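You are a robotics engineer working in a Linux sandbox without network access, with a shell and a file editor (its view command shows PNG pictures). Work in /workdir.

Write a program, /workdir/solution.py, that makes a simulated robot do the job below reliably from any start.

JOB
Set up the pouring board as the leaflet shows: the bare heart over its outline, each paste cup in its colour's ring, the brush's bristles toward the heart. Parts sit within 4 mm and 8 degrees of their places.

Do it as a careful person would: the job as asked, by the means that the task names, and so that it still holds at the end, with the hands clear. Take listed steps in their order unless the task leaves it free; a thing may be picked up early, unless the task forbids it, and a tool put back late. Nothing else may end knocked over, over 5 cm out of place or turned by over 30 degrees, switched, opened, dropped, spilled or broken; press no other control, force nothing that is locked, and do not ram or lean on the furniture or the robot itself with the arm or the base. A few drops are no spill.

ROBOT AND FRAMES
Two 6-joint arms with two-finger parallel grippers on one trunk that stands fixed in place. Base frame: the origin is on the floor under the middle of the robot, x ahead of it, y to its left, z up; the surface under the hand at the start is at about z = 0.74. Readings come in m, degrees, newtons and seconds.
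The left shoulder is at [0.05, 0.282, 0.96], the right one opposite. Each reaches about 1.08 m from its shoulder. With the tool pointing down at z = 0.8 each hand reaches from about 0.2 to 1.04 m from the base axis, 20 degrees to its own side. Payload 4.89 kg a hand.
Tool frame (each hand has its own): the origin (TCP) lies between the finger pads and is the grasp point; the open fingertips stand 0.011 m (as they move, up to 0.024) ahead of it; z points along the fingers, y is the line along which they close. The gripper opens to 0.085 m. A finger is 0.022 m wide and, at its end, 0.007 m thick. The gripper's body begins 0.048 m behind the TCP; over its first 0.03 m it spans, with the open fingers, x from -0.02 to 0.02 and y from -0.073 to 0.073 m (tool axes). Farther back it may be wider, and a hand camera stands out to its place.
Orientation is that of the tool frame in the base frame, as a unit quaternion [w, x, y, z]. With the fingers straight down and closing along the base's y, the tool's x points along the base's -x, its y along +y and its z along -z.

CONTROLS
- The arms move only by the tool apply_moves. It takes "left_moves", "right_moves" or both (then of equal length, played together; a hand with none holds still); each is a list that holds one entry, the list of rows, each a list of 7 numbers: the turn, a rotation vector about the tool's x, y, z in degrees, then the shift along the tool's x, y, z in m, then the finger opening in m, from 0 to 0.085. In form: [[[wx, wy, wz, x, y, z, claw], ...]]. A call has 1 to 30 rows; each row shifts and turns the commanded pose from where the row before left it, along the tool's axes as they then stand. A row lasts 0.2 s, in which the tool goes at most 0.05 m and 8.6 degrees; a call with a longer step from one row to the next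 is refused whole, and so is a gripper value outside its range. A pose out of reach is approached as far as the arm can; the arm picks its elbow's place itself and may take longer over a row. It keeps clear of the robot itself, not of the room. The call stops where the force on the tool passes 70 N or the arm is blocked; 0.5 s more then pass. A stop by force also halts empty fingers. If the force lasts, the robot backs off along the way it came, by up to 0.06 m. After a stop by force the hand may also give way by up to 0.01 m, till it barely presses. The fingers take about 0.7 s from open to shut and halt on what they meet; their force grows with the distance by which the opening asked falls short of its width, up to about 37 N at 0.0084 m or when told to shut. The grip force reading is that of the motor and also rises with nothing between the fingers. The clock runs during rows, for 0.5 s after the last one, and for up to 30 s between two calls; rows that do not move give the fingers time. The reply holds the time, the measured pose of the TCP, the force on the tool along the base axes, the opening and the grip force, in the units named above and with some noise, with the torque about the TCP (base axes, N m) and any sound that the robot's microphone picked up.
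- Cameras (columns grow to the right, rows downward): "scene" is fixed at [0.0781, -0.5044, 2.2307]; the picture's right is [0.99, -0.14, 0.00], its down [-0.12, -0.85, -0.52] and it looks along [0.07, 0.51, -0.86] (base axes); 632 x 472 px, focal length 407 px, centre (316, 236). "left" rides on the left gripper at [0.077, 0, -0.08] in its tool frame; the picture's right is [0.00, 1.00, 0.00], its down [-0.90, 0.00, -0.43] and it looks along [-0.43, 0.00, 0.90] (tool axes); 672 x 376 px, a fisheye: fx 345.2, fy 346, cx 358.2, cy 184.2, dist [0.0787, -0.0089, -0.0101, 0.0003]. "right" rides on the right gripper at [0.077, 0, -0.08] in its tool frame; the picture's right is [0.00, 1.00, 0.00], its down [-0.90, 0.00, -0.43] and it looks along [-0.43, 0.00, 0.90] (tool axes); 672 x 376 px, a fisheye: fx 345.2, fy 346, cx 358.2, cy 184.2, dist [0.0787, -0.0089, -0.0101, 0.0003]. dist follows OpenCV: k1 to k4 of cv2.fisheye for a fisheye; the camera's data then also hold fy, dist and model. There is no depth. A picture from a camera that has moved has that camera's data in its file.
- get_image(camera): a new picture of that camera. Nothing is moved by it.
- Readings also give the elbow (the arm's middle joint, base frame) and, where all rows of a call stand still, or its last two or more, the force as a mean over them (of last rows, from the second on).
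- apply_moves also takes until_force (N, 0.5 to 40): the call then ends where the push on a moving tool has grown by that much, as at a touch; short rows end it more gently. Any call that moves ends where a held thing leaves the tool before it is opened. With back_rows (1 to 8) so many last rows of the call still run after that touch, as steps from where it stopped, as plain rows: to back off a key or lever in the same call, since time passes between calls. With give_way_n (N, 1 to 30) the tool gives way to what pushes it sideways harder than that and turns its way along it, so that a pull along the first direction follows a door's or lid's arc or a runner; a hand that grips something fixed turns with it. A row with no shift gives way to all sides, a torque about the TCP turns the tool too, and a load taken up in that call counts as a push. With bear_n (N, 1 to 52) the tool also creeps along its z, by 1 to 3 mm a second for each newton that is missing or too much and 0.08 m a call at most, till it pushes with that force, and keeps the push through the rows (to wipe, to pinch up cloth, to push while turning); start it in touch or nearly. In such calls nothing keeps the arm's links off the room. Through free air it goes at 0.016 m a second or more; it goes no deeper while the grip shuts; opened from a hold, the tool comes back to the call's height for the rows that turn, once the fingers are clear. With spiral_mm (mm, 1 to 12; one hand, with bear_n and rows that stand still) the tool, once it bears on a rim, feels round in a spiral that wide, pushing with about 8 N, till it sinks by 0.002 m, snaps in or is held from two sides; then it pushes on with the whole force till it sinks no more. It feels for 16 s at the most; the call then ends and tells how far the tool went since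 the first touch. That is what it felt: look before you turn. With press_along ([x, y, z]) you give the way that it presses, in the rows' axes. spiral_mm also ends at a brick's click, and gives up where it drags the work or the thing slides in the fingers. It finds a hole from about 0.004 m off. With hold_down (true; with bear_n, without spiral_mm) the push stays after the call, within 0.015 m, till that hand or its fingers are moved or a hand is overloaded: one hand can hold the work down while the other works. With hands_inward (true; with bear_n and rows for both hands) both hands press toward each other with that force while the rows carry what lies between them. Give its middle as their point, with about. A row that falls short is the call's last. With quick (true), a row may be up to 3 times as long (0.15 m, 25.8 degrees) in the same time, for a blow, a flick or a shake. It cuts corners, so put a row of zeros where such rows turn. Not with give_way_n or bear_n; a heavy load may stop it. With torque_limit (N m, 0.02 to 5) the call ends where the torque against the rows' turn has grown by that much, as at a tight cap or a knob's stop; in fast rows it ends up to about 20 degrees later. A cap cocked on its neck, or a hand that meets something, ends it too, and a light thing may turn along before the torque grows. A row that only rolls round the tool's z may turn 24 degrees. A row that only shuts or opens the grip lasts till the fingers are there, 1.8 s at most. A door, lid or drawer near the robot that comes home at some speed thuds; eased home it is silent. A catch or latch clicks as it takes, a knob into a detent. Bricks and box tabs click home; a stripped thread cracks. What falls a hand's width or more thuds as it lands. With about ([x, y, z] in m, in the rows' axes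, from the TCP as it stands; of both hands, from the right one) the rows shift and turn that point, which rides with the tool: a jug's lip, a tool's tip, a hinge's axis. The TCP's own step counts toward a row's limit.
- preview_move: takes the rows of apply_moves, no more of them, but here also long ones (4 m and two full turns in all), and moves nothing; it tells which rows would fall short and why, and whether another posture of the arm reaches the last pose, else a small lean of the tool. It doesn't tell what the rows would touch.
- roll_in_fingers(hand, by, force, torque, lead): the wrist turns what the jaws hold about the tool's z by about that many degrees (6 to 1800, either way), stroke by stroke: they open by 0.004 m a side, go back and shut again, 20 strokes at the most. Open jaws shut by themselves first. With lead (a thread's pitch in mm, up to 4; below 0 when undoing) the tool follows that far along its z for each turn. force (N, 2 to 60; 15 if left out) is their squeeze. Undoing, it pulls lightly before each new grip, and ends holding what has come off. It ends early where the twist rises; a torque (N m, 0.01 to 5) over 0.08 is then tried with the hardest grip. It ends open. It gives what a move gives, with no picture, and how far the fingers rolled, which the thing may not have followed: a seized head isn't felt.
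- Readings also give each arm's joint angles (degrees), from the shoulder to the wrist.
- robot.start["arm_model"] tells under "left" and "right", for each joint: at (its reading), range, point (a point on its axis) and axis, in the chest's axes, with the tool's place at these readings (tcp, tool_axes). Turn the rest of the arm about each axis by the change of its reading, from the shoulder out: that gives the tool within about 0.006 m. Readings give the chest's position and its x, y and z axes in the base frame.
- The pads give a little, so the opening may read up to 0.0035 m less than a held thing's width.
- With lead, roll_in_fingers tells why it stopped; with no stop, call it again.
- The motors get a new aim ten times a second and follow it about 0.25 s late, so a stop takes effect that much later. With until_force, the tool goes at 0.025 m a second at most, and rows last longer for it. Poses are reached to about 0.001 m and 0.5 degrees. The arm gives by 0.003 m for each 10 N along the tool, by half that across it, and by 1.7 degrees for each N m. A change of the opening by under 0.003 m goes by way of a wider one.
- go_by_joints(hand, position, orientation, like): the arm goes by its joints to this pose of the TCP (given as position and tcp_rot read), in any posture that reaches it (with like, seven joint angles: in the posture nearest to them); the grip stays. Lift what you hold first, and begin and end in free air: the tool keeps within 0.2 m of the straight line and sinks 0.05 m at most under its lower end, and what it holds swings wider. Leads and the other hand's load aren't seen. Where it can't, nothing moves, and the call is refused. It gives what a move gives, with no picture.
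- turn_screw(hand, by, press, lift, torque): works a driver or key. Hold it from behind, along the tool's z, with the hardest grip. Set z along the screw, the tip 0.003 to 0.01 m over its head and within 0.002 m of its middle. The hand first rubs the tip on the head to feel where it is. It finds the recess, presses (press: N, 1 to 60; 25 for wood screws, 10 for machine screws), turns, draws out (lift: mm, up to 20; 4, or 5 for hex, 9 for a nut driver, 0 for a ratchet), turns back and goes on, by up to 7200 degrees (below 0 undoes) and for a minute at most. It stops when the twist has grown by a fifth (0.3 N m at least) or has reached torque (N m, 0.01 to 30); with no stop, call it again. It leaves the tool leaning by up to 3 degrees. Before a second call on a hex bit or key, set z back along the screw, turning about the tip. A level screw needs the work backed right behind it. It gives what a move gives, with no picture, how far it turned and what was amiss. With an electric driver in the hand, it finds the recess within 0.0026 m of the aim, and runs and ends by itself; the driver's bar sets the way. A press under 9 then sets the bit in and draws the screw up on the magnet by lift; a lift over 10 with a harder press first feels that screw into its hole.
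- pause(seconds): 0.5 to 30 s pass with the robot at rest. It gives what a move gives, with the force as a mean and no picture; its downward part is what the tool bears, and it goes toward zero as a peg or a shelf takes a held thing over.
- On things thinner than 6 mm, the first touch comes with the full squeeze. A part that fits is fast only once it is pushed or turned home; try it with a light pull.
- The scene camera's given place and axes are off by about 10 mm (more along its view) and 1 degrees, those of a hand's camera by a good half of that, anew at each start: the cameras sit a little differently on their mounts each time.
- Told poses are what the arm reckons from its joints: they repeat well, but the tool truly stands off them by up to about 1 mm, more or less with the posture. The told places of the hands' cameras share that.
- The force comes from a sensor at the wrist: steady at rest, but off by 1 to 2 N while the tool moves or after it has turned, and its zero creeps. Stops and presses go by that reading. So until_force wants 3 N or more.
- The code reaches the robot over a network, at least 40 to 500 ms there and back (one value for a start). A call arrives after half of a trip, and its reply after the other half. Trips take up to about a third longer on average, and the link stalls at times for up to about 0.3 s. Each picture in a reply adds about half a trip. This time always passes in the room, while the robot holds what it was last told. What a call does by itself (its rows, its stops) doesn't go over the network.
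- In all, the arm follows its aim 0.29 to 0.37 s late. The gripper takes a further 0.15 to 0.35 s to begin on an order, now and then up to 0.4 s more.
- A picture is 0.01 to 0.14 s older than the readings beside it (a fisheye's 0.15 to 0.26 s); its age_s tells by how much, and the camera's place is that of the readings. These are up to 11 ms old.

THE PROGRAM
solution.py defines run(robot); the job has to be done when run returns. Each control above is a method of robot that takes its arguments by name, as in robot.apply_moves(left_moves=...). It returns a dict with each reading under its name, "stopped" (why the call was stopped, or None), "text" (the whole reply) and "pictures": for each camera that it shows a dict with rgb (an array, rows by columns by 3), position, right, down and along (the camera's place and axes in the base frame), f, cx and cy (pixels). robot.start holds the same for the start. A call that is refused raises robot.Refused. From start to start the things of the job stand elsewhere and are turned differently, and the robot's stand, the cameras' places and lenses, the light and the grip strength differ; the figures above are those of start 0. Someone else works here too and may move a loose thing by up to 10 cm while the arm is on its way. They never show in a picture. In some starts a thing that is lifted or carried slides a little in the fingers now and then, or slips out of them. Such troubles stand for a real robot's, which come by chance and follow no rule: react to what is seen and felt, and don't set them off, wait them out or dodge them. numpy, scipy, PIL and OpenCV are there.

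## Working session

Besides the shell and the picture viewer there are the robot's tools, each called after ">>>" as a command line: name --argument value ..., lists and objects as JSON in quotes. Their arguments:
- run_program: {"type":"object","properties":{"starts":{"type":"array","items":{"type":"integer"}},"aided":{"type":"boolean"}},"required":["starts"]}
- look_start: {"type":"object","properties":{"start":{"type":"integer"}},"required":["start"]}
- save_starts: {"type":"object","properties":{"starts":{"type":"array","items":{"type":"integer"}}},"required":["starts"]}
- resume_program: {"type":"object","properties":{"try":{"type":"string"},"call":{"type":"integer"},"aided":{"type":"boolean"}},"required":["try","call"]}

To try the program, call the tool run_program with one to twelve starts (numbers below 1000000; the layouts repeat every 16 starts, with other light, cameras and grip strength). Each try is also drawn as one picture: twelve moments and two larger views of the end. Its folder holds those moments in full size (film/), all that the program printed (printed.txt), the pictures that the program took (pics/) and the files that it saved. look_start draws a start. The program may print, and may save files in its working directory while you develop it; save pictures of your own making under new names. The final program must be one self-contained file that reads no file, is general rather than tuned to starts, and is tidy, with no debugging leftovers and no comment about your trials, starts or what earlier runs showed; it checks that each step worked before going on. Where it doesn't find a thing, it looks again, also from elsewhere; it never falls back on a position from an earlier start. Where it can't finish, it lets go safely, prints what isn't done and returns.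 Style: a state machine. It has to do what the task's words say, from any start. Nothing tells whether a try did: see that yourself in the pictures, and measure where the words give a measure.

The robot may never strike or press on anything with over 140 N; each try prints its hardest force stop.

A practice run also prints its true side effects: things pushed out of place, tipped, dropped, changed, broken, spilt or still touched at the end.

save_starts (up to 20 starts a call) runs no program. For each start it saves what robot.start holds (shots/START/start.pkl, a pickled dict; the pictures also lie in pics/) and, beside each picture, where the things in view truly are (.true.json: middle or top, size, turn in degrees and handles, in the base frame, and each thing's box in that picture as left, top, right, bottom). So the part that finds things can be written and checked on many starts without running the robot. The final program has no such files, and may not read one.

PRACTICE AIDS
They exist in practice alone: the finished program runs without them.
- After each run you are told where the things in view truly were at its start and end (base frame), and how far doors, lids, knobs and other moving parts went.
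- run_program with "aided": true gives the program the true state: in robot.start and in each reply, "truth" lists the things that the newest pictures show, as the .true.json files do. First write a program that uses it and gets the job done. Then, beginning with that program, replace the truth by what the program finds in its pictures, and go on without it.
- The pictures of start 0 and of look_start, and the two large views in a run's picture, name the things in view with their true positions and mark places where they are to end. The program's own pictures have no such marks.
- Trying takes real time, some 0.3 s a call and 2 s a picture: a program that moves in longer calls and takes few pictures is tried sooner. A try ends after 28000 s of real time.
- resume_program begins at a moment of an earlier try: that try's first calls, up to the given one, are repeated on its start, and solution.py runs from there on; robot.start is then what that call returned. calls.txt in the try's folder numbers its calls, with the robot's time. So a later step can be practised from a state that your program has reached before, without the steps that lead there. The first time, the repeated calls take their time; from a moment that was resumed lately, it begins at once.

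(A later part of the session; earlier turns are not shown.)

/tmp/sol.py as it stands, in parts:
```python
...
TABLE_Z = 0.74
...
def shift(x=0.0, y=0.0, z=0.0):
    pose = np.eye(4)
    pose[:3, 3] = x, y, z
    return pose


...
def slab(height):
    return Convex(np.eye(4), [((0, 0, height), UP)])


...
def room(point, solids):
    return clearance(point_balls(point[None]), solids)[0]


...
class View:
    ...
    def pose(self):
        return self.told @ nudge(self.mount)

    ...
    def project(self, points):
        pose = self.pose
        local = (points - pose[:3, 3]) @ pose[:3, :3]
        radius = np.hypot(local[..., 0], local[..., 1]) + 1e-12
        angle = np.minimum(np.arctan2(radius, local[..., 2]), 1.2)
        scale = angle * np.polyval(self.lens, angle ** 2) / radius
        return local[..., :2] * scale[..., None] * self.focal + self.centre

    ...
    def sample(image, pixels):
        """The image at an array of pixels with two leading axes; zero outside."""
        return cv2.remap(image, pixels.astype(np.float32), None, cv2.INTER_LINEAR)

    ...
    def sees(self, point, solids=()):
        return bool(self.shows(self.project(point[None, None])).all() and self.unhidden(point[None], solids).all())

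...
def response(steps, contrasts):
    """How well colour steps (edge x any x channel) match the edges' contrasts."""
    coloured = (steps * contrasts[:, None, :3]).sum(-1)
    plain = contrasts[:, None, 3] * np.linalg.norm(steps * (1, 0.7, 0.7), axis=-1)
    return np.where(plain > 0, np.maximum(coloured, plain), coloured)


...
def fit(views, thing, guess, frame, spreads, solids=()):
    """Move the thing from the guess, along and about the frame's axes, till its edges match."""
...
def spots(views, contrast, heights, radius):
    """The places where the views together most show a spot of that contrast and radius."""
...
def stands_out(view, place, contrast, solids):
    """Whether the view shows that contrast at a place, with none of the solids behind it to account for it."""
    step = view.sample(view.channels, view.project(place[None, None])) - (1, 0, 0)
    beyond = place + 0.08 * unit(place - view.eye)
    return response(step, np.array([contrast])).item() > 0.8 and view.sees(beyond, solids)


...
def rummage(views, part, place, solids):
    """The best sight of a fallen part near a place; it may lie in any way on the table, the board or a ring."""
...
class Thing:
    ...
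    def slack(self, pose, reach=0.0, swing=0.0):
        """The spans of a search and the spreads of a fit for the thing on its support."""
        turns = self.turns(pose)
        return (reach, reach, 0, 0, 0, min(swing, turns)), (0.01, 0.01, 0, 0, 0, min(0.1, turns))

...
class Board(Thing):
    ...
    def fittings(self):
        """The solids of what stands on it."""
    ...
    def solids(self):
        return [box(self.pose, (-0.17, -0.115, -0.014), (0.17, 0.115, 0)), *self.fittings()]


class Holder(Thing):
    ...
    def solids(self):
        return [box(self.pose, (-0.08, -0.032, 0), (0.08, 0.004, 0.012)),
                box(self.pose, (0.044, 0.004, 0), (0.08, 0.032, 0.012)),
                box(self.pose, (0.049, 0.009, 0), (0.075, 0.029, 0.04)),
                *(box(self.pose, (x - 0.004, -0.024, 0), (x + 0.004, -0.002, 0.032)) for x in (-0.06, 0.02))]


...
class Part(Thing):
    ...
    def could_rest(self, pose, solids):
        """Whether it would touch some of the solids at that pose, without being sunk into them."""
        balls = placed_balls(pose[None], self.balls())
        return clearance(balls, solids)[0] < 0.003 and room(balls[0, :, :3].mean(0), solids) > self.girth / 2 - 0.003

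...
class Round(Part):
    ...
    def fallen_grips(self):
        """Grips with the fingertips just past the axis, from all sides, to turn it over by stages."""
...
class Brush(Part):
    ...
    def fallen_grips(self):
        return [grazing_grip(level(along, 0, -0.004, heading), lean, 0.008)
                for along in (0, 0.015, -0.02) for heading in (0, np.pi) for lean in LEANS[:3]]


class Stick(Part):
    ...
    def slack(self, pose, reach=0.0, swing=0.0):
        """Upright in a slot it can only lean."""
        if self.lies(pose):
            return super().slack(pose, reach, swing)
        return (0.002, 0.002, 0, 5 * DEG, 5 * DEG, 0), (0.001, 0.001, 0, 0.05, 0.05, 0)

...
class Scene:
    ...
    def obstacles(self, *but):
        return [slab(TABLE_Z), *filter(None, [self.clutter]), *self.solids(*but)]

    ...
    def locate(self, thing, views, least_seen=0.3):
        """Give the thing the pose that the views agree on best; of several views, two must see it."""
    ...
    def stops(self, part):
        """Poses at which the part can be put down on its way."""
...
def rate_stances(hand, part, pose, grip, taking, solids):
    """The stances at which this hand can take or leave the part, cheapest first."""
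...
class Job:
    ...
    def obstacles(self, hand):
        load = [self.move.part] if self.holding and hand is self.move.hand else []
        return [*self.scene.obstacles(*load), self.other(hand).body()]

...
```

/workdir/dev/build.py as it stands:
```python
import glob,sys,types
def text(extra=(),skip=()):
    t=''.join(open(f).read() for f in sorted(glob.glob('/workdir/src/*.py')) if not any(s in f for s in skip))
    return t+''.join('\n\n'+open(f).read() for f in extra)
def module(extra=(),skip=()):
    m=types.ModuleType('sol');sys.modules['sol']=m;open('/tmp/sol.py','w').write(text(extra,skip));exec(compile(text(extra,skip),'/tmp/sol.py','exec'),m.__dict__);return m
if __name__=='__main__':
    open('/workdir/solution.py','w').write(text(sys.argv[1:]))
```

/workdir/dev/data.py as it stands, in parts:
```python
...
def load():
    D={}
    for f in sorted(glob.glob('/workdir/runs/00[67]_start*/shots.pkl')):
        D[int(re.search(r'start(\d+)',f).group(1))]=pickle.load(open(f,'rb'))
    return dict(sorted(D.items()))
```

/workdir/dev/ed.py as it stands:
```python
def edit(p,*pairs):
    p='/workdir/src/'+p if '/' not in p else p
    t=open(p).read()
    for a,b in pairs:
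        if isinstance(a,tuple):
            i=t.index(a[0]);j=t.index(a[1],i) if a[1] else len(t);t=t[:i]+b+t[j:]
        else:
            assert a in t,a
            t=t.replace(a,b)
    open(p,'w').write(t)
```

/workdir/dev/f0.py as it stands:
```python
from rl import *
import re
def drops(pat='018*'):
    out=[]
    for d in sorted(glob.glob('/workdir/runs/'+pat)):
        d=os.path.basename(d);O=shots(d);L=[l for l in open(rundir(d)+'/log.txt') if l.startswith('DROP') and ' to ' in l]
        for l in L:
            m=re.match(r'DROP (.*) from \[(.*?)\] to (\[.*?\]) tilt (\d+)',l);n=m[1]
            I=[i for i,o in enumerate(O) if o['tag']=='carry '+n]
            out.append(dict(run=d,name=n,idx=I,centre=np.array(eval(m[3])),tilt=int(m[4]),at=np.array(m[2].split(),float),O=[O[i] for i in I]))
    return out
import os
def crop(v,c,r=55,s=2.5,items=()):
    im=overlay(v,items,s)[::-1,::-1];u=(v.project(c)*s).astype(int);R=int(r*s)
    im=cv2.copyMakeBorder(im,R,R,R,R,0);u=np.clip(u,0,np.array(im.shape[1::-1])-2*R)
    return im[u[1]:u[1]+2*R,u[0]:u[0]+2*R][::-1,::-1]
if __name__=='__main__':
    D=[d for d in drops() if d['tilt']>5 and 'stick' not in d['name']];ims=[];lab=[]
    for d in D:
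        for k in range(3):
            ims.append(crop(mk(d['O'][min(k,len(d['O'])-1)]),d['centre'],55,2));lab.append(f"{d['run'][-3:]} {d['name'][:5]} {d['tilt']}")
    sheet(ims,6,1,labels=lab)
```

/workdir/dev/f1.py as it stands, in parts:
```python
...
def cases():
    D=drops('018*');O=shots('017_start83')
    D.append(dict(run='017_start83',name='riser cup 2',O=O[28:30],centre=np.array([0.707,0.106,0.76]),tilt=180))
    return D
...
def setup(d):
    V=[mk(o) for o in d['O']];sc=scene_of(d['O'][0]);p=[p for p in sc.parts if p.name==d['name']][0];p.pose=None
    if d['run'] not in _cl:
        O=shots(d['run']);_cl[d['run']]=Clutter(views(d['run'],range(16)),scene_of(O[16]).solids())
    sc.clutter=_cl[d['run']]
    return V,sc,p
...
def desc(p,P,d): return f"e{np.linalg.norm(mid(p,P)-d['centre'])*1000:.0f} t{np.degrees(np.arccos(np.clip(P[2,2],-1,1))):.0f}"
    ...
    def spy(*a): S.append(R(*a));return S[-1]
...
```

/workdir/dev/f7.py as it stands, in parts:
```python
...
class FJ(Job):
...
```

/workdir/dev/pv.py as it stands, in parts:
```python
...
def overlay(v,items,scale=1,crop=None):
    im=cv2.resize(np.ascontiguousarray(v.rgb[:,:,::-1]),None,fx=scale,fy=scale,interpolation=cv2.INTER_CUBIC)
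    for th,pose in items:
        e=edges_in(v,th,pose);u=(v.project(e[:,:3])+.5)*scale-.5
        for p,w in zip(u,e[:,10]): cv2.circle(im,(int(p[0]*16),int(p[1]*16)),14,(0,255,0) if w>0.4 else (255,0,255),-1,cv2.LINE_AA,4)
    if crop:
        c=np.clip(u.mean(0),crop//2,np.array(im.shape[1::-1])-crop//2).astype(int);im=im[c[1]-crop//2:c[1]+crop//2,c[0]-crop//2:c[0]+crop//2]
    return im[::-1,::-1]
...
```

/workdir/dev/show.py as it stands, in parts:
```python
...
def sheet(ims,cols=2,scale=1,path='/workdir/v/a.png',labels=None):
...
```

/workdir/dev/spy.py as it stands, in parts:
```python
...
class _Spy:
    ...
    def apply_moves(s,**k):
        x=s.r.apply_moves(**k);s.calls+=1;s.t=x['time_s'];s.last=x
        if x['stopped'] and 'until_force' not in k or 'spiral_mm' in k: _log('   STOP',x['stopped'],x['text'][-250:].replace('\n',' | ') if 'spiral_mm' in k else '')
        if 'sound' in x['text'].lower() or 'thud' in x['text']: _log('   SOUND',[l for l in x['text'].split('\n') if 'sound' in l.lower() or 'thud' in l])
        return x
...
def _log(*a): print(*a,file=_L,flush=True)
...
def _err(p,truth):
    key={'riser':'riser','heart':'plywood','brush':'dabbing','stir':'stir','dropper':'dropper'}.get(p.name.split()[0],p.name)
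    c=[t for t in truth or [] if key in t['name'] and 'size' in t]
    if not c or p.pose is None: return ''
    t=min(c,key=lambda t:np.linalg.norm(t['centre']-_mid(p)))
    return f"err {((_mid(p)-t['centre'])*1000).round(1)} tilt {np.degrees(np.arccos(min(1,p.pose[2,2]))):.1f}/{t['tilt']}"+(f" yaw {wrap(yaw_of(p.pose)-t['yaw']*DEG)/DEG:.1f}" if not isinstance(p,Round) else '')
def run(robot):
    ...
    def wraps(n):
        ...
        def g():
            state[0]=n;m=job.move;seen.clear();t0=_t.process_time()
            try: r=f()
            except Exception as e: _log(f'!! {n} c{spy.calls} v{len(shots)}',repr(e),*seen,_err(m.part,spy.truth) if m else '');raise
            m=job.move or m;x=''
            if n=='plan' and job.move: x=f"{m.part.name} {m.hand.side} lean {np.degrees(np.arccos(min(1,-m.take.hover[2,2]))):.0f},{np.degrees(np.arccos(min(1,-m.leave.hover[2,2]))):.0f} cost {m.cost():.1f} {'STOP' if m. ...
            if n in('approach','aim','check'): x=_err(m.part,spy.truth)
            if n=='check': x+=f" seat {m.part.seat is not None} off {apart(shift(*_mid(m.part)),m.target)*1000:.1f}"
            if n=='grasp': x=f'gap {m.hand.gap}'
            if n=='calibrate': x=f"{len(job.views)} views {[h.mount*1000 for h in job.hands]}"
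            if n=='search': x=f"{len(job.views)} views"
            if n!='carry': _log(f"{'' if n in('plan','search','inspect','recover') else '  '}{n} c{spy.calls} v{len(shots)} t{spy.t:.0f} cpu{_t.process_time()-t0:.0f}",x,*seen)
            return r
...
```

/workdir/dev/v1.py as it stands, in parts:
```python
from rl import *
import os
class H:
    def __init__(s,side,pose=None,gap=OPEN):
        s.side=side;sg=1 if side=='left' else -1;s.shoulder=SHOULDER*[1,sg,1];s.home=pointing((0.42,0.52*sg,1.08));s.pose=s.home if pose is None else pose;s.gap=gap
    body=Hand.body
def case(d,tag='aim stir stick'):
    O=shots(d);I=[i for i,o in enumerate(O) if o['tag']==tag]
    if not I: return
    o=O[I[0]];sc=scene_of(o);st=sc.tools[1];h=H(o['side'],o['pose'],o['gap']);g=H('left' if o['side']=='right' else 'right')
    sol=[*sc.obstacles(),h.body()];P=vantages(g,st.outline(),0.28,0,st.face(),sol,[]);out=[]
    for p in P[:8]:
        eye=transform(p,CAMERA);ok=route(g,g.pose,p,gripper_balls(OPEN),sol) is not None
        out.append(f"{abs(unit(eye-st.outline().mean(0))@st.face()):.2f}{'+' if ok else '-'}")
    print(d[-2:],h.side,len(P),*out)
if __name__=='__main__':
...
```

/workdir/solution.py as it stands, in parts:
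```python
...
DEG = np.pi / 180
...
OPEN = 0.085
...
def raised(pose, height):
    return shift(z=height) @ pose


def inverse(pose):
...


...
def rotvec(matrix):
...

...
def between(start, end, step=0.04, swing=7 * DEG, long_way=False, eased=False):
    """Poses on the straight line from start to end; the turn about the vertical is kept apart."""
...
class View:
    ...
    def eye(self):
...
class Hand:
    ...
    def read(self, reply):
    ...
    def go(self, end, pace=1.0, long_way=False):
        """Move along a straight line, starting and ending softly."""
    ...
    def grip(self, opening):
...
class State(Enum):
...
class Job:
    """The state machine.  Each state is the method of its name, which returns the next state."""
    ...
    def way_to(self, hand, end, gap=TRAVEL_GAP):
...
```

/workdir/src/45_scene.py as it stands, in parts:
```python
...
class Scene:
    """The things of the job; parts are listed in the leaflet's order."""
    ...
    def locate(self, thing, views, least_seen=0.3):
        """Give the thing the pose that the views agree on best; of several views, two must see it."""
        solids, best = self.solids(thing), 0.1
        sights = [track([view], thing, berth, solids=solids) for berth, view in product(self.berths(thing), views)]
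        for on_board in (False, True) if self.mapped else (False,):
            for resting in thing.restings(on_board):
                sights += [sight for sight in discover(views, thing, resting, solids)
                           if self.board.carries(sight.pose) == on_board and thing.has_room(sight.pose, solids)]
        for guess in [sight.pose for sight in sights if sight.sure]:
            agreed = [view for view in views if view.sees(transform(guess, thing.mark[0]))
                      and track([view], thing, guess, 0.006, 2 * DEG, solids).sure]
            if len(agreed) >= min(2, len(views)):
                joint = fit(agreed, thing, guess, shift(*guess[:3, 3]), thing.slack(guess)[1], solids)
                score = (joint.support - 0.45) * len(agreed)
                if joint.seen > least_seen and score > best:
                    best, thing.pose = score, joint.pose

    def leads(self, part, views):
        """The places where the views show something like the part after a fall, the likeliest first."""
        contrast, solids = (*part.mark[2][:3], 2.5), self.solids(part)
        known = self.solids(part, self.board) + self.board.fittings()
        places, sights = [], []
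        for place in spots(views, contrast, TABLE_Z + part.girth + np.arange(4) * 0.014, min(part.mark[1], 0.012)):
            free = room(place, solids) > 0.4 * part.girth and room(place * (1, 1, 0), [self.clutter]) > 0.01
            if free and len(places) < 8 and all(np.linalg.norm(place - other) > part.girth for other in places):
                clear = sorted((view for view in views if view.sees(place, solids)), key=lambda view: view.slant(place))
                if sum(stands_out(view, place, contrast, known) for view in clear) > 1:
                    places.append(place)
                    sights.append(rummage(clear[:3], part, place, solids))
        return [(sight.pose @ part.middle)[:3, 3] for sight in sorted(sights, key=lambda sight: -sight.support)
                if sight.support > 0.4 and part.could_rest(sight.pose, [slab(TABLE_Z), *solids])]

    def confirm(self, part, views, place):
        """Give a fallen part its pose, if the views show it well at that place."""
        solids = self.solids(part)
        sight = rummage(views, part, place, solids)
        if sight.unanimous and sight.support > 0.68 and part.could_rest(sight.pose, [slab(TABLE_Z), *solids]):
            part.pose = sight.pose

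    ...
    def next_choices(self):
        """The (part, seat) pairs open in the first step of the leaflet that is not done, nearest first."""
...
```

```bash
cd /workdir/dev && cat > f8.py <<'E'
from f7 import *
ims=[]
for k,d in enumerate(cases()):
    if k not in (12,20): continue
    V,sc,p=setup(d);p.pose=pickle.load(open(f'/tmp/fallen{k}.pkl','rb'));j=FJ(sc)
    print(k,p.pose[:3,2],p.pose[:3,3])
    ims+= [overlay(v,[(p,p.pose)]) for v in V[:2]]
    for h in j.hands:
        for sol,nm in ((sc.obstacles(p),'all'),([slab(TABLE_Z)]+sc.solids(p),'noclutter'),([slab(TABLE_Z)],'table')):
            print(h.side,nm,[len(rate_stances(h,p,p.pose,g,True,sol)) for g in p.fallen_grips()])
        print('leave',[len(rate_stances(h,p,sc.stops(p)[0],g,False,sc.obstacles(p))) for g in p.fallen_grips()])
sheet(ims,2,1)
E
python f8.py
```

```text
12 [ 0.295 -0.93   0.22 ] [ 0.799 -0.131  0.758]
right all [0, 0, 0, 0, 0, 0, 0, 0, 0, 0, 0, 0, 0, 0, 0, 0, 0, 0, 0, 0, 0, 0, 0, 0, 0, 0, 0, 0]
right noclutter [0, 0, 0, 0, 0, 0, 0, 0, 0, 0, 0, 0, 0, 0, 0, 0, 0, 0, 0, 0, 0, 0, 0, 0, 0, 0, 0, 0]
right table [2, 2, 2, 2, 3, 3, 3, 3, 2, 2, 0, 2, 0, 2, 4, 4, 4, 4, 3, 3, 3, 3, 3, 3, 0, 2, 0, 2]
leave [20, 23, 17, 21, 0, 13, 0, 0, 0, 0, 0, 0, 0, 0, 22, 23, 18, 23, 14, 15, 0, 0, 0, 0, 0, 0, 0, 0]
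left all [0, 0, 0, 0, 0, 0, 0, 0, 0, 0, 0, 0, 0, 0, 0, 0, 0, 0, 0, 0, 0, 0, 0, 0, 0, 0, 0, 0]
left noclutter [0, 0, 0, 0, 0, 0, 0, 0, 0, 0, 0, 0, 0, 0, 0, 0, 0, 0, 0, 0, 0, 0, 0, 0, 0, 0, 0, 0]
left table [0, 0, 0, 0, 0, 0, 2, 2, 2, 2, 0, 2, 0, 0, 0, 0, 0, 0, 0, 0, 2, 2, 4, 4, 0, 3, 0, 0]
leave [17, 18, 11, 13, 0, 5, 0, 0, 0, 0, 0, 0, 0, 0, 19, 18, 12, 14, 6, 8, 0, 0, 0, 0, 0, 0, 0, 0]
20 [ 0.98   0.199 -0.016] [ 0.757 -0.128  0.759]
right all [0, 0, 0, 0, 0, 0, 0, 0, 0, 0, 0, 0, 0, 0, 0, 0, 0, 0, 0, 0, 0, 0, 0, 0, 0, 0, 0, 0]
right noclutter [0, 0, 0, 0, 0, 0, 0, 0, 0, 0, 0, 0, 0, 0, 0, 0, 0, 0, 0, 0, 0, 0, 0, 0, 0, 0, 0, 0]
right table [0, 0, 0, 0, 0, 0, 3, 0, 2, 0, 1, 0, 0, 0, 0, 0, 0, 0, 0, 0, 3, 0, 2, 0, 1, 0, 0, 0]
leave [19, 23, 12, 16, 0, 9, 0, 0, 0, 0, 0, 0, 0, 0, 22, 23, 16, 20, 12, 15, 0, 0, 0, 0, 0, 0, 0, 0]
left all [0, 0, 0, 0, 0, 0, 0, 0, 0, 0, 0, 0, 0, 0, 0, 0, 0, 0, 0, 0, 0, 0, 0, 0, 0, 0, 0, 0]
left noclutter [0, 0, 0, 0, 0, 0, 0, 0, 0, 0, 0, 0, 0, 0, 0, 0, 0, 0, 0, 0, 0, 0, 0, 0, 0, 0, 0, 0]
left table [0, 0, 0, 0, 0, 0, 1, 1, 2, 2, 1, 1, 0, 1, 0, 0, 0, 0, 0, 0, 1, 1, 2, 2, 1, 1, 0, 1]
leave [15, 17, 9, 10, 0, 6, 0, 0, 0, 0, 0, 0, 0, 0, 18, 17, 12, 13, 7, 9, 0, 0, 0, 0, 0, 0, 0, 0]
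```

View /workdir/v/a.png

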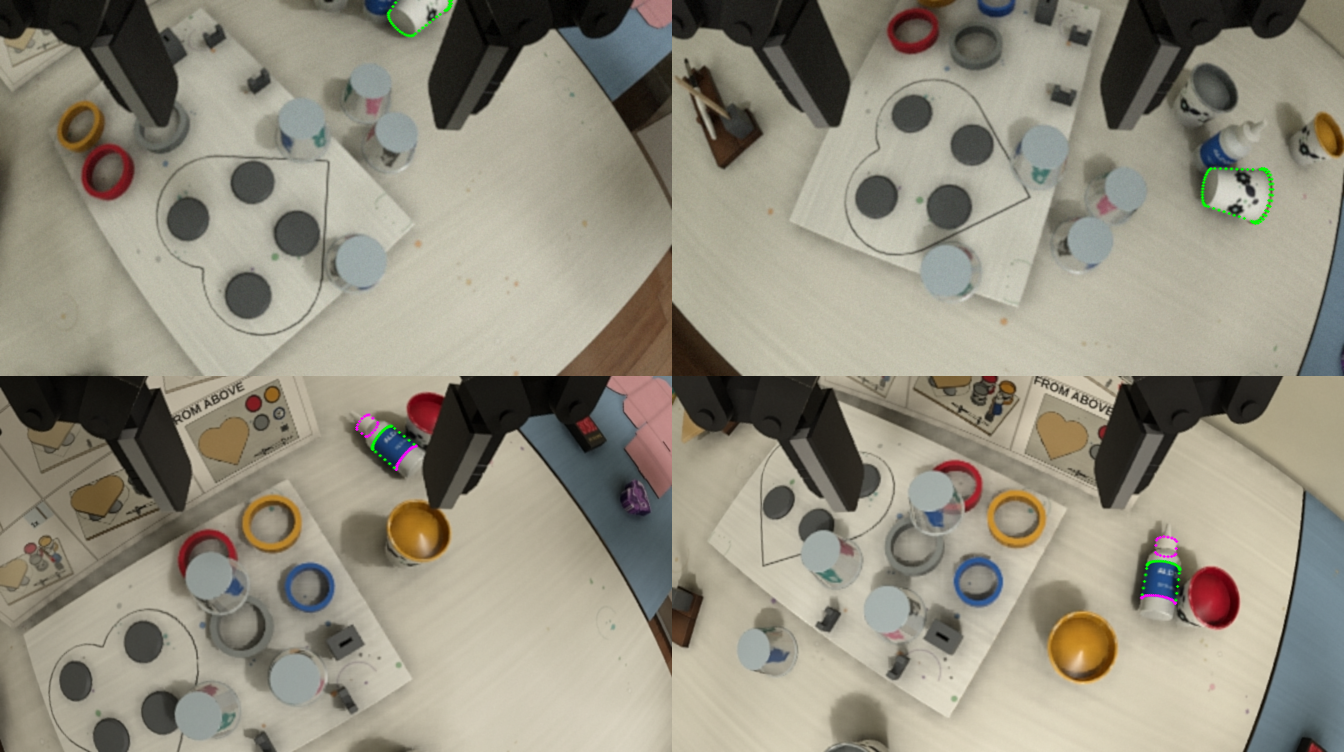

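```bash
cd /workdir/dev && cat > f9.py <<'E'
from f1 import *
for k,d in enumerate(cases()):
    if not eval(sys.argv[1]): continue
    V,sc,p=setup(d);t=time.process_time();sol=sc.solids(p)
    sc.locate(p,V)
    if p.pose is None: print(k,d['name'],d['tilt'],d['centre'][2],'-');continue
    s=fit(V,p,p.pose,shift(*p.pose[:3,3]),p.slack(p.pose)[1],sol)
    r=rummage(V,p,(p.pose@p.middle)[:3,3],sol)
    print(k,d['name'],d['tilt'],d['centre'][2],f'ord {s.support:.2f} {s.least:.2f}',desc(p,s.pose,d),f'| rum {r.support:.2f} {r.least:.2f}',desc(p,r.pose,d),p.could_rest(r.pose,[slab(TABLE_Z),*sol]),flush=True)
E
(OMP_NUM_THREADS=1 timeout 560 python f9.py "k%2==0" > /tmp/o0.txt 2>&1 &); OMP_NUM_THREADS=1 timeout 560 python f9.py "k%2==1" > /tmp/o1.txt 2>&1; sleep 8; sort -n /tmp/o0.txt /tmp/o1.txt
```

```text
0 riser cup 2 74 0.77 -
1 riser cup 1 20 0.782 -
2 riser cup 4 0 0.786 -
3 riser cup 3 0 0.76 ord 0.91 0.90 e0 t0 | rum 0.90 0.88 e1 t3 True
4 silver paste cup 82 0.763 -
5 red paste cup 82 0.777 -
6 stir stick 90 0.741 -
7 riser cup 1 19 0.767 ord 0.58 0.55 e9 t0 | rum 0.89 0.89 e0 t20 True
8 riser cup 2 0 0.774 ord 0.81 0.75 e0 t0 | rum 0.90 0.88 e2 t3 True
9 riser cup 3 0 0.76 ord 0.87 0.84 e0 t0 | rum 0.92 0.90 e1 t2 True
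10 riser cup 4 0 0.774 ord 0.85 0.82 e1 t0 | rum 0.82 0.79 e2 t1 True
11 silver paste cup 0 0.768 ord 0.80 0.70 e1 t0 | rum 0.79 0.71 e1 t2 True
12 red paste cup 82 0.763 -
13 brush 18 0.758 -
14 stir stick 93 0.758 -
15 riser cup 1 0 0.76 ord 0.90 0.89 e0 t0 | rum 0.92 0.89 e1 t2 True
16 riser cup 2 0 0.786 -
17 riser cup 3 0 0.774 ord 0.89 0.89 e1 t0 | rum 0.92 0.91 e2 t2 True
18 riser cup 4 0 0.774 ord 0.87 0.86 e0 t0 | rum 0.89 0.88 e1 t1 True
19 gold paste cup 0 0.768 ord 0.98 0.95 e2 t0 | rum 0.98 0.97 e2 t1 True
20 dropper 90 0.756 -
21 stir stick 90 0.741 -
22 riser cup 1 0 0.76 ord 0.82 0.76 e0 t0 | rum 0.82 0.77 e1 t2 True
23 riser cup 2 0 0.774 ord 0.86 0.80 e0 t0 | rum 0.86 0.82 e1 t2 False
24 riser cup 3 0 0.786 -
25 riser cup 4 19 0.767 ord 0.69 0.57 e8 t0 | rum 0.87 0.83 e1 t16 True
26 silver paste cup 0 0.768 ord 0.85 0.80 e2 t0 | rum 0.84 0.80 e2 t5 True
27 dropper 90 0.756 -
28 stir stick 90 0.741 -
29 riser cup 2 180 0.76 -
```

```bash
cd /workdir && python - <<'E'
import sys;sys.path.insert(0,'dev')
from ed import edit
edit('45_scene.py',
("""                if joint.seen > least_seen and score > best:
                    best, thing.pose = score, joint.pose
""","""                if joint.seen > least_seen and score > best:
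                    best, thing.pose, found = score, joint.pose, (agreed, joint)
        if found and self.mapped and thing.tumbles and found[1].support < 0.8:
            self.confirm(thing, found[0][-3:], (thing.pose @ thing.middle)[:3, 3], found[1].support)
"""),
("solids, best = self.solids(thing), 0.1","solids, best, found = self.solids(thing), 0.1, None"),
('''    def confirm(self, part, views, place):
        """Give a fallen part its pose, if the views show it well at that place."""
''','''    def confirm(self, part, views, place, rival=0.56):
        """Give a fallen part its pose, if the views show it at that place with clearly more support than a rival."""
'''),
("sight.support > 0.68 and","sight.support > rival + 0.12 and"),
("for view in clear) > 1:","for view in clear):"),
("if sum(stands_out(","if any(stands_out("),
)
E
cd dev; (OMP_NUM_THREADS=1 timeout 570 python f1.py "k%2==0 and (d['tilt']>5 or d['centre'][2]>0.78)" > /tmp/o0.txt 2>&1 &); OMP_NUM_THREADS=1 timeout 570 python f1.py "k%2==1 and (d['tilt']>5 or d['centre'][2]>0.78)" > /tmp/o1.txt 2>&1; sleep 5; sort -n /tmp/o0.txt /tmp/o1.txt
```

```text
0 102 riser cup 2 74 31s 8 ordinary - [0.77 0.77 e285 t90 X] [0.72 0.72 e330 t95 X] [0.67 0.67 e180 t100] [0.59 0.59 e210 t104 X]
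1 102 riser cup 1 20 44s 8 ordinary - [0.93 0.91 e2 t20] [0.70 0.70 e374 t77] [0.65 0.62 e230 t88] [0.64 0.64 e147 t111]
2 102 riser cup 4 0 43s 8 ordinary - [0.96 0.96 e197 t2 X] [0.92 0.87 e1 t1] [0.76 0.76 e212 t101] [0.66 0.66 e293 t85 X]
4 102 silver paste cup 82 62s 8 ordinary - [0.76 0.76 e365 t24 X] [0.60 0.42 e430 t69 X] [0.57 0.57 e133 t19 X] [0.56 0.55 e178 t82 X]
5 102 red paste cup 82 56s 8 ordinary - [0.83 0.80 e0 t83] [0.53 0.53 e392 t44 X] [0.46 0.46 e312 t67 X] [0.44 0.32 e195 t81]
6 102 stir stick 90 38s 8 ordinary - [0.99 0.99 e2 t92] [0.99 0.99 e2 t89] [0.61 0.50 e157 t97 X] [0.60 0.60 e17 t94]
7 103 riser cup 1 19 81s 9 ordinary e0 t20 [0.98 0.98 e284 t1 X] [0.97 0.97 e288 t2 X] [0.90 0.88 e0 t20] [0.89 0.89 e0 t20]
12 103 red paste cup 82 34s 8 ordinary - [0.83 0.73 e1 t77] [0.69 0.69 e574 t55 X] [0.54 0.54 e556 t67] [0.46 0.46 e478 t104 X]
13 103 brush 18 44s 8 ordinary - [0.77 0.74 e1 t2] [0.55 0.51 e40 t0] [0.54 0.37 e120 t2] [0.50 0.50 e262 t5 X]
14 103 stir stick 93 35s 8 ordinary - [1.00 0.99 e2 t86] [0.81 0.79 e2 t95] [0.66 0.63 e150 t98 X] [0.52 0.51 e103 t101 X]
16 104 riser cup 2 0 53s 8 ordinary - [0.88 0.83 e1 t1] [0.61 0.61 e257 t87 X] [0.59 0.53 e239 t127 X] [0.59 0.59 e334 t102 X]
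20 104 dropper 90 36s 8 ordinary - [0.94 0.93 e3 t91] [0.81 0.74 e34 t97] [0.72 0.72 e373 t137] [0.60 0.59 e310 t119]
21 104 stir stick 90 41s 8 ordinary - [0.97 0.93 e1 t93] [0.97 0.93 e1 t87] [0.91 0.89 e115 t90] [0.65 0.62 e14 t90]
24 105 riser cup 3 0 61s 8 ordinary - [1.00 1.00 e399 t77 X] [0.78 0.76 e5 t14] [0.66 0.66 e373 t120 X] [0.64 0.64 e296 t96 X]
25 105 riser cup 4 19 87s 9 ordinary e1 t16 [1.00 1.00 e432 t103 X] [0.87 0.83 e1 t16] [0.87 0.84 e1 t16] [0.87 0.83 e1 t16]
27 105 dropper 90 28s 8 ordinary - [0.93 0.91 e2 t89] [0.66 0.66 e578 t18] [0.64 0.49 e490 t121] [0.59 0.59 e259 t128]
29 t83 riser cup 2 180 33s 8 ordinary - [0.81 0.76 e1 t178] [0.69 0.69 e349 t113 X] [0.65 0.65 e282 t88] [0.61 0.61 e273 t119]
```

```bash
cd /workdir && python - <<'E'
import sys;sys.path.insert(0,'dev')
from ed import edit
edit('45_scene.py',
("if any(stands_out(view, place, contrast, known) for view in clear):","if sum(stands_out(view, place, contrast, known) for view in clear) > 1:"),
)
E
cd dev; cat > f10.py <<'E'
from f1 import *
d=cases()[0];V,sc,part=setup(d)
contrast, solids = (*part.mark[2][:3], 2.5), sc.solids(part)
known = sc.solids(part, sc.board) + sc.board.fittings()
for k,place in enumerate(spots(V, contrast, TABLE_Z + part.girth + np.arange(4) * 0.014, min(part.mark[1], 0.012))):
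    if np.linalg.norm(place-d['centre'])<0.05:
        print(k,place,room(place,solids),room(place*(1,1,0),[sc.clutter]),[(v.sees(place,solids),stands_out(v,place,contrast,known),response(v.sample(v.channels, v.project(place[None, None])) - (1, 0, 0),np.array([contrast])).item()) for v in V])
sheet([crop(v,d['centre'],70,3) for v in V],3,1)
E
python f10.py
```

```text
2 [0.634 0.084 0.762] -0.0005823734504132178 0.04 [(True, False, 2.1164680992309655), (True, False, 1.9800870014255478), (True, False, 2.1740796378629548)]
11 [0.606 0.124 0.762] 0.008801101580108384 0.04 [(True, True, 4.692358881235123), (True, True, 1.105263514444232), (True, True, 5.966707468032837)]
```

View /workdir/v/a.png

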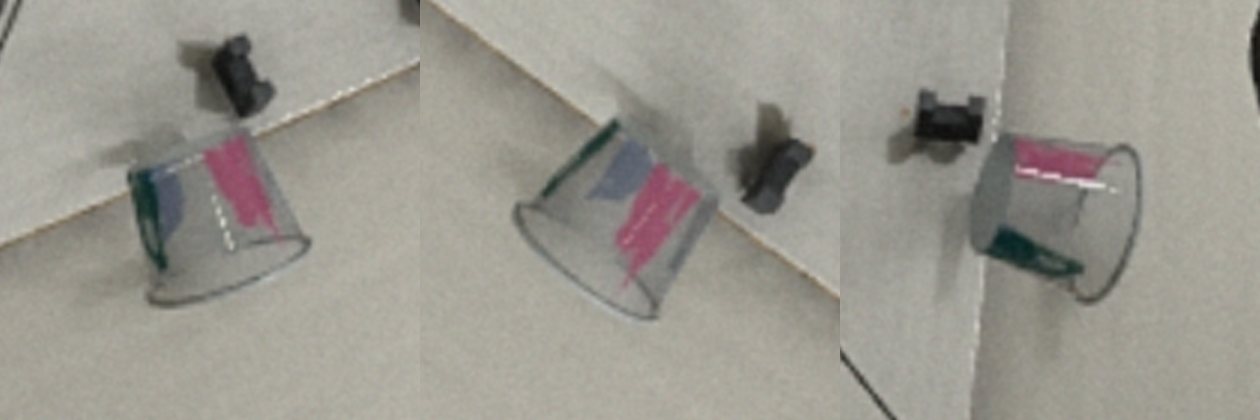

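```bash
cd /workdir && sed -i 's/> 0.4 \* part.girth and room/> 0.3 * part.girth and room/' src/45_scene.py && cd dev && OMP_NUM_THREADS=1 python f1.py "k in (0,29)" && cat > drop2.py <<'E'
_rng=np.random.default_rng(int(_t.time()))
_dropped=set();_carry0=Job.carry
def _key(part): return {'riser':'riser','heart':'plywood','brush':'dabbing','stir':'stir','dropper':'dropper'}.get(part.name.split()[0],part.name)
def _carry(self):
    m=self.move;hand,part=m.hand,m.part
    if part in _dropped or part is self.scene.heart or _rng.uniform()>DROP.get(type(part).__name__,0): 
        _dropped.add(part);return _carry0(self)
    _dropped.add(part)
    legs=self.way_to(hand,raised(m.leave.grasp,part.lift))
    hand.go(legs[0][0],0.8)
    P=between(hand.pose,legs[1][0],0.024,4.2*DEG,legs[1][1],eased=True)[:28];n=max(3,int(len(P)*_rng.uniform(0.3,0.8)))
    rows=[]
    for k,(a,b) in enumerate(zip([hand.pose,*P],P[:n+2])):
        c=inverse(a)@b;rows.append([float(v) for v in (*rotvec(c)/DEG,*c[:3,3],hand.opening if k<n-1 else min(OPEN,m.grip.width+0.02))])
    hand.read(self.robot.apply_moves(**{hand.side+'_moves':[rows]}))
    keep=hand.opening;hand.opening=rows[-1][-1];hand.go(raised(hand.pose,0.03));hand.grip(keep)
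    _log('DROP',part.name,'from',(hand.pose@inverse(m.grip.pose))[:3,3])
    return _carry0(self)
Job.carry=_carry
def _skip(f):
    def g(self):
        s=f(self)
        if s is State.FINISH and self.scene.mapped:
            for p in self.scene.parts:
                if p.pose is None: p.pose=shift(z=0.3);p.seat=np.eye(4);_log('SKIP lost',p.name);return State.PLAN
            if self.scene.next_choices(): p=self.scene.next_choices()[0][0];p.seat=np.eye(4);_log('SKIP stuck',p.name);return State.PLAN
        return s
    return g
Job.plan=_skip(Job.plan);Job.search=_skip(Job.search)
_judge=Scene.judge
Scene.judge=lambda s,p,v,seat: True if p.seat is not None and not any(p.seat is x for x in p.seats) else _judge(s,p,v,seat)
DROP=dict(Riser=0.4,PasteCup=0.6,Dropper=1,Brush=1,Stick=1)
E
cd .. && python - <<'E'
t=open('dev/spy.py').read()
t=t.replace("""            if n=='search': x=f"{len(job.views)} views\"""","""            if n=='search': x=f"{len(job.views)} views "+' '.join(f'{p.name} at {p.pose[:3,3]} {_err(p,spy.truth)}' for p in lost if p.pose is not None)""")
t=t.replace("state[0]=n;m=job.move;","lost=[p for p in job.scene.parts if p.pose is None and job.scene.mapped];state[0]=n;m=job.move;")
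open('dev/spy.py','w').write(t)
E
python dev/build.py dev/spy.py dev/drop2.py && python -c "import ast;ast.parse(open('solution.py').read())"
```

```text
0 102 riser cup 2 74 77s 7 ordinary - [0.81 0.76 e2 t75] [0.56 0.56 e332 t78 X] [0.54 0.36 e260 t84] [0.51 0.43 e194 t103]
29 t83 riser cup 2 180 22s 2 ordinary - [0.81 0.76 e1 t178] [0.38 0.34 e169 t78]
```

>>> run_program --starts '[106,107,108,109]' --aided true

```text
start 106: the program ran to its end; ended at 2509 s after 885 calls; force stops 0; side effects: none; picture: runs/019_start106/film.png
truly, at the start (base frame, m): pouring board middle [0.725, 0.06, 0.761], turned -90.0 degrees; small riser cup middle [0.533, -0.028, 0.76], turned -155.0 degrees; small riser cup middle [0.559, -0.195, 0.76], turned -102.0 degrees; small riser cup middle [0.677, -0.277, 0.76], turned 79.0 degrees; small riser cup middle [1.019, -0.279, 0.76], turned 141.0 degrees; bare plywood heart middle [0.827, 0.386, 0.775], turned -71.0 degrees; red paste cup middle [0.796, -0.174, 0.768], turned 51.0 degrees; gold paste cup middle [0.582, -0.338, 0.768], turned -74.0 degrees; silver paste cup middle [0.69, -0.163, 0.768], turned 121.0 degrees; alcohol dropper middle [0.759, -0.269, 0.789], turned 5.0 degrees; dabbing brush middle [0.597, 0.39, 0.768], turned -85.0 degrees; upright stir stick middle [0.637, 0.309, 0.809], turned -85.0 degrees; purple heart paperweight middle [0.623, -0.505, 0.748], turned -80.0 degrees; pendant box middle [0.745, -0.505, 0.748], turned -97.0 degrees; pink mailer left inner wall middle [0.645, -0.599, 0.741], turned to -0.0 degrees (shut 90.0, open 0.0); brush holder middle [0.612, 0.372, 0.76], turned -85.0 degrees
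truly, at the end (base frame, m): pouring board middle [0.725, 0.06, 0.761], turned -90.0 degrees; small riser cup middle [0.591, 0.263, 0.763], turned 144.0 degrees; small riser cup middle [0.695, 0.104, 0.774], turned -58.0 degrees; small riser cup middle [0.762, 0.091, 0.774], turned 108.0 degrees; bare plywood heart middle [0.711, 0.134, 0.797], turned -89.0 degrees; red paste cup middle [0.8, -0.001, 0.782], turned 34.0 degrees; gold paste cup middle [0.8, -0.071, 0.782], turned -57.0 degrees; silver paste cup middle [0.728, -0.001, 0.782], turned 171.0 degrees; alcohol dropper middle [0.728, -0.072, 0.803], turned -8.0 degrees; dabbing brush middle [0.627, -0.009, 0.77], turned -90.0 degrees; upright stir stick middle [0.511, 0.206, 0.745], turned -69.0 degrees; purple heart paperweight middle [0.623, -0.505, 0.748], turned -80.0 degrees; pink mailer left front ear middle [0.566, -0.673, 0.741], turned to -0.0 degrees (shut 90.0, open 0.0); pink mailer left inner wall middle [0.645, -0.599, 0.741], turned to -0.0 degrees (shut 90.0, open 0.0); brush holder middle [0.612, 0.372, 0.76], turned -85.0 degrees; puzzle piece middle [0.625, 0.665, 0.752], turned -71.0 degrees
truly, parts that move: pink mailer left inner wall turns from 90 (shut) to 0 (open) degrees: -0 at the start, -0 to -0 on the way, -0 at the end; pink mailer left front ear turns from 90 (shut) to 0 (open) degrees: -0 at the start, -0 to -0 on the way, -0 at the end; pink mailer left wall top turns from 90 (shut) to 0 (open) degrees: -0 at the start, -0 to -0 on the way, -0 at the end; pink mailer left outer wall turns from 90 (shut) to 0 (open) degrees: -0 at the start, -0 to -0 on the way, -0 at the end; pink mailer left lid wing turns from 90 (shut) to 0 (open) degrees: 0 at the start, 0 to 0 on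 the way, 0 at the end
CARRY: the riser cup 1 has slipped out of the fingers
Not found: riser cup 1
CARRY: the riser cup 3 has slipped out of the fingers
CARRY: the silver paste cup has slipped out of the fingers
CARRY: the gold paste cup has slipped out of the fingers
CARRY: the red paste cup has slipped out of the fingers
CARRY: the dropper has slipped out of the fingers
CARRY: the brush has slipped out of the fingers
CARRY: the stir stick has slipped out of the fingers
Not found: stir stick
The pouring board is set up.

start 107: the program ran to its end; ended at 1452 s after 633 calls; force stops 0; side effects: none; picture: runs/019_start107/film.png
truly, at the start (base frame, m): pouring board middle [0.705, 0.163, 0.761], turned -178.0 degrees; small riser cup middle [0.581, -0.02, 0.76], turned 1.0 degrees; small riser cup middle [0.612, -0.2, 0.76], turned 113.0 degrees; small riser cup middle [0.76, -0.173, 0.76], turned -106.0 degrees; small riser cup middle [0.86, -0.049, 0.76], turned 124.0 degrees; bare plywood heart middle [0.81, 0.404, 0.775], turned -82.0 degrees; red paste cup middle [0.855, -0.27, 0.768], turned 135.0 degrees; gold paste cup middle [0.771, -0.043, 0.768], turned -62.0 degrees; silver paste cup middle [0.95, -0.232, 0.768], turned 175.0 degrees; alcohol dropper middle [0.678, -0.053, 0.789], turned 20.0 degrees; dabbing brush middle [0.629, 0.403, 0.768], turned -81.0 degrees; upright stir stick middle [0.674, 0.325, 0.809], turned -81.0 degrees; brush holder middle [0.645, 0.386, 0.76], turned -81.0 degrees; board rest middle [0.815, 0.405, 0.756], turned -90.0 degrees; purple heart paperweight middle [0.673, -0.455, 0.748], turned -80.0 degrees; pendant box middle [0.795, -0.455, 0.748], turned -97.0 degrees
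truly, at the end (base frame, m): pouring board middle [0.705, 0.163, 0.761], turned -178.0 degrees; small riser cup middle [0.739, 0.128, 0.774], turned -15.0 degrees; small riser cup middle [0.748, 0.195, 0.774], turned 146.0 degrees; small riser cup middle [0.826, 0.131, 0.774], turned 142.0 degrees; bare plywood heart middle [0.779, 0.179, 0.797], turned -178.0 degrees; red paste cup middle [0.647, 0.086, 0.782], turned 123.0 degrees; gold paste cup middle [0.575, 0.084, 0.782], turned -49.0 degrees; silver paste cup middle [0.643, 0.159, 0.782], turned -153.0 degrees; alcohol dropper middle [0.574, 0.155, 0.803], turned -159.0 degrees; dabbing brush middle [0.63, 0.26, 0.77], turned -179.0 degrees; upright stir stick middle [0.569, 0.215, 0.811], turned 2.0 degrees; pink mailer left front ear middle [0.616, -0.623, 0.741], turned to -0.0 degrees (shut 90.0, open 0.0); purple heart paperweight middle [0.673, -0.455, 0.748], turned -80.0 degrees; brush holder middle [0.645, 0.386, 0.76], turned -81.0 degrees; pink mailer left inner wall middle [0.695, -0.549, 0.741], turned to -0.0 degrees (shut 90.0, open 0.0); pink mailer left wall top middle [0.695, -0.58, 0.741], turned to -0.0 degrees (shut 90.0, open 0.0)
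truly, parts that move: pink mailer left front ear turns from 90 (shut) to 0 (open) degrees: -0 at the start, -0 to -0 on the way, -0 at the end; pink mailer left inner wall turns from 90 (shut) to 0 (open) degrees: -0 at the start, -0 to -0 on the way, -0 at the end; pink mailer left wall top turns from 90 (shut) to 0 (open) degrees: -0 at the start, -0 to -0 on the way, -0 at the end; pink mailer front wall turns from 90 (shut) to 0 (open) degrees: 0 at the start, 0 to 0 on the way, 0 at the end; pink mailer left outer wall turns from 90 (shut) to 0 (open) degrees: -0 at the start, -0 to -0 on the way, -0 at the end
CARRY: the riser cup 2 has slipped out of the fingers
AIM: the riser cup 2 cannot be set down as it is held
CARRY: the left arm stopped in row 2 (left hand): the held thing left the tool; the commanded pose is now the measured one
APPROACH: the riser cup 3 is not where it was
CARRY: the right arm stopped in row 5 (right hand): the held thing left the tool; the commanded pose is now the measured one
CARRY: the dropper has slipped out of the fingers
CARRY: the brush has slipped out of the fingers
CARRY: the stir stick has slipped out of the fingers
The pouring board is set up.

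start 108: the program ran to its end; ended at 1791 s after 694 calls; force stops 0; side effects: none; picture: runs/019_start108/film.png
truly, at the start (base frame, m): pouring board middle [0.648, 0.15, 0.761], turned 15.0 degrees; small riser cup middle [0.926, 0.015, 0.76], turned -19.0 degrees; small riser cup middle [0.896, -0.099, 0.76], turned -154.0 degrees; small riser cup middle [0.89, 0.292, 0.76], turned 101.0 degrees; small riser cup middle [0.903, 0.193, 0.76], turned -64.0 degrees; bare plywood heart middle [0.853, 0.431, 0.775], turned -92.0 degrees; red paste cup middle [0.895, -0.206, 0.768], turned 108.0 degrees; gold paste cup middle [0.737, -0.06, 0.768], turned -179.0 degrees; silver paste cup middle [0.719, -0.199, 0.768], turned -55.0 degrees; alcohol dropper middle [1.051, -0.173, 0.789], turned -22.0 degrees; dabbing brush middle [0.614, 0.437, 0.768], turned -121.0 degrees; upright stir stick middle [0.598, 0.349, 0.809], turned -121.0 degrees; purple heart paperweight middle [0.723, -0.405, 0.748], turned -80.0 degrees; brush holder middle [0.614, 0.414, 0.76], turned -121.0 degrees; board rest middle [0.859, 0.43, 0.756], turned -100.0 degrees; pendant box middle [0.845, -0.405, 0.748], turned -97.0 degrees
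truly, at the end (base frame, m): pouring board middle [0.648, 0.15, 0.761], turned 15.0 degrees; small riser cup middle [0.614, 0.108, 0.774], turned -19.0 degrees; small riser cup middle [0.524, 0.153, 0.774], turned -91.0 degrees; small riser cup middle [0.554, 0.092, 0.774], turned 71.0 degrees; bare plywood heart middle [0.58, 0.118, 0.797], turned 16.0 degrees; red paste cup middle [0.688, 0.24, 0.782], turned 137.0 degrees; gold paste cup middle [0.756, 0.258, 0.782], turned -148.0 degrees; silver paste cup middle [0.706, 0.169, 0.782], turned -24.0 degrees; alcohol dropper middle [0.775, 0.187, 0.803], turned -125.0 degrees; dabbing brush middle [0.503, 0.376, 0.744], turned -100.0 degrees; upright stir stick middle [0.792, 0.132, 0.811], turned 16.0 degrees; brush holder middle [0.614, 0.414, 0.76], turned -121.0 degrees; pink mailer left front ear middle [0.666, -0.573, 0.741], turned to -0.0 degrees (shut 90.0, open 0.0); pink mailer front wall middle [0.665, -0.68, 0.741], turned to 0.0 degrees (shut 90.0, open 0.0)
truly, parts that move: pink mailer left front ear turns from 90 (shut) to 0 (open) degrees: -0 at the start, -0 to -0 on the way, -0 at the end; pink mailer front wall turns from 90 (shut) to 0 (open) degrees: 0 at the start, 0 to 0 on the way, 0 at the end; pink mailer left inner wall turns from 90 (shut) to 0 (open) degrees: -0 at the start, -0 to -0 on the way, -0 at the end; pink mailer left wall top turns from 90 (shut) to 0 (open) degrees: -0 at the start, -0 to -0 on the way, -0 at the end; pink mailer left lid wing turns from 90 (shut) to 0 (open) degrees: 0 at the start, 0 to 0 on the way, 0 at the end
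CARRY: the riser cup 1 has slipped out of the fingers
CARRY: the riser cup 2 has slipped out of the fingers
CARRY: the dropper has slipped out of the fingers
CARRY: the brush has slipped out of the fingers
Not found: brush
CARRY: the stir stick has slipped out of the fingers
The pouring board is set up.

start 109: the program ran to its end; ended at 2214 s after 828 calls; force stops 0; side effects: none; picture: runs/019_start109/film.png
truly, at the start (base frame, m): pouring board middle [0.742, 0.108, 0.761], turned -92.0 degrees; small riser cup middle [0.487, 0.117, 0.76], turned -80.0 degrees; small riser cup middle [0.63, -0.191, 0.76], turned -10.0 degrees; small riser cup middle [0.938, -0.215, 0.76], turned 6.0 degrees; small riser cup middle [0.751, -0.138, 0.76], turned 82.0 degrees; bare plywood heart middle [0.785, 0.393, 0.775], turned -91.0 degrees; red paste cup middle [0.764, -0.233, 0.768], turned 111.0 degrees; gold paste cup middle [0.571, -0.111, 0.768], turned 101.0 degrees; silver paste cup middle [0.624, -0.287, 0.768], turned 9.0 degrees; alcohol dropper middle [0.455, -0.156, 0.789], turned -101.0 degrees; dabbing brush middle [0.529, 0.43, 0.768], turned -91.0 degrees; upright stir stick middle [0.559, 0.345, 0.809], turned -91.0 degrees; purple heart paperweight middle [0.623, -0.455, 0.748], turned -80.0 degrees; brush holder middle [0.541, 0.41, 0.76], turned -91.0 degrees; pendant box middle [0.745, -0.455, 0.748], turned -97.0 degrees; board rest middle [0.79, 0.393, 0.756], turned -99.0 degrees
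truly, at the end (base frame, m): pouring board middle [0.742, 0.108, 0.761], turned -92.0 degrees; small riser cup middle [0.714, 0.153, 0.774], turned -67.0 degrees; small riser cup middle [0.716, 0.215, 0.774], turned 16.0 degrees; small riser cup middle [0.778, 0.137, 0.774], turned 116.0 degrees; bare plywood heart middle [0.731, 0.183, 0.797], turned -92.0 degrees; red paste cup middle [0.814, 0.042, 0.782], turned 124.0 degrees; gold paste cup middle [0.811, -0.028, 0.782], turned 99.0 degrees; silver paste cup middle [0.743, 0.045, 0.782], turned -9.0 degrees; alcohol dropper middle [0.739, -0.024, 0.803], turned 127.0 degrees; dabbing brush middle [0.641, 0.042, 0.77], turned -92.0 degrees; upright stir stick middle [0.6, -0.114, 0.741], turned -129.0 degrees; brush holder middle [0.541, 0.41, 0.76], turned -91.0 degrees; pink mailer left front ear middle [0.566, -0.623, 0.741], turned to -0.0 degrees (shut 90.0, open 0.0); purple heart paperweight middle [0.623, -0.455, 0.748], turned -80.0 degrees; pink mailer left inner wall middle [0.645, -0.549, 0.741], turned to -0.0 degrees (shut 90.0, open 0.0); pink mailer left wall top middle [0.645, -0.58, 0.741], turned to -0.0 degrees (shut 90.0, open 0.0)
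truly, parts that move: pink mailer left front ear turns from 90 (shut) to 0 (open) degrees: -0 at the start, -0 to -0 on the way, -0 at the end; pink mailer left inner wall turns from 90 (shut) to 0 (open) degrees: -0 at the start, -0 to -0 on the way, -0 at the end; pink mailer left wall top turns from 90 (shut) to 0 (open) degrees: -0 at the start, -0 to -0 on the way, -0 at the end; pink mailer left outer wall turns from 90 (shut) to 0 (open) degrees: -0 at the start, -0 to -0 on the way, -0 at the end
CARRY: the riser cup 1 has slipped out of the fingers
CARRY: the right arm stopped in row 2 (right hand): the held thing left the tool; the commanded pose is now the measured one
APPROACH: the red paste cup is not where it was
CARRY: the red paste cup has slipped out of the fingers
CARRY: the dropper has slipped out of the fingers
CARRY: the brush has slipped out of the fingers
CARRY: the stir stick has slipped out of the fingers
GRASP: the fingers did not shut on the stir stick
GRASP: the fingers did not shut on the stir stick
GRASP: the fingers did not shut on the stir stick
GRASP: the fingers did not shut on the stir stick
GRASP: the fingers did not shut on the stir stick
GRASP: the fingers did not shut on the stir stick
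CARRY: the right arm stopped in row 22 (right hand): the held thing left the tool; the commanded pose is now the measured one
GRASP: the fingers did not shut on the stir stick
No way is left to move the stir stick.
The pouring board is set up.
```

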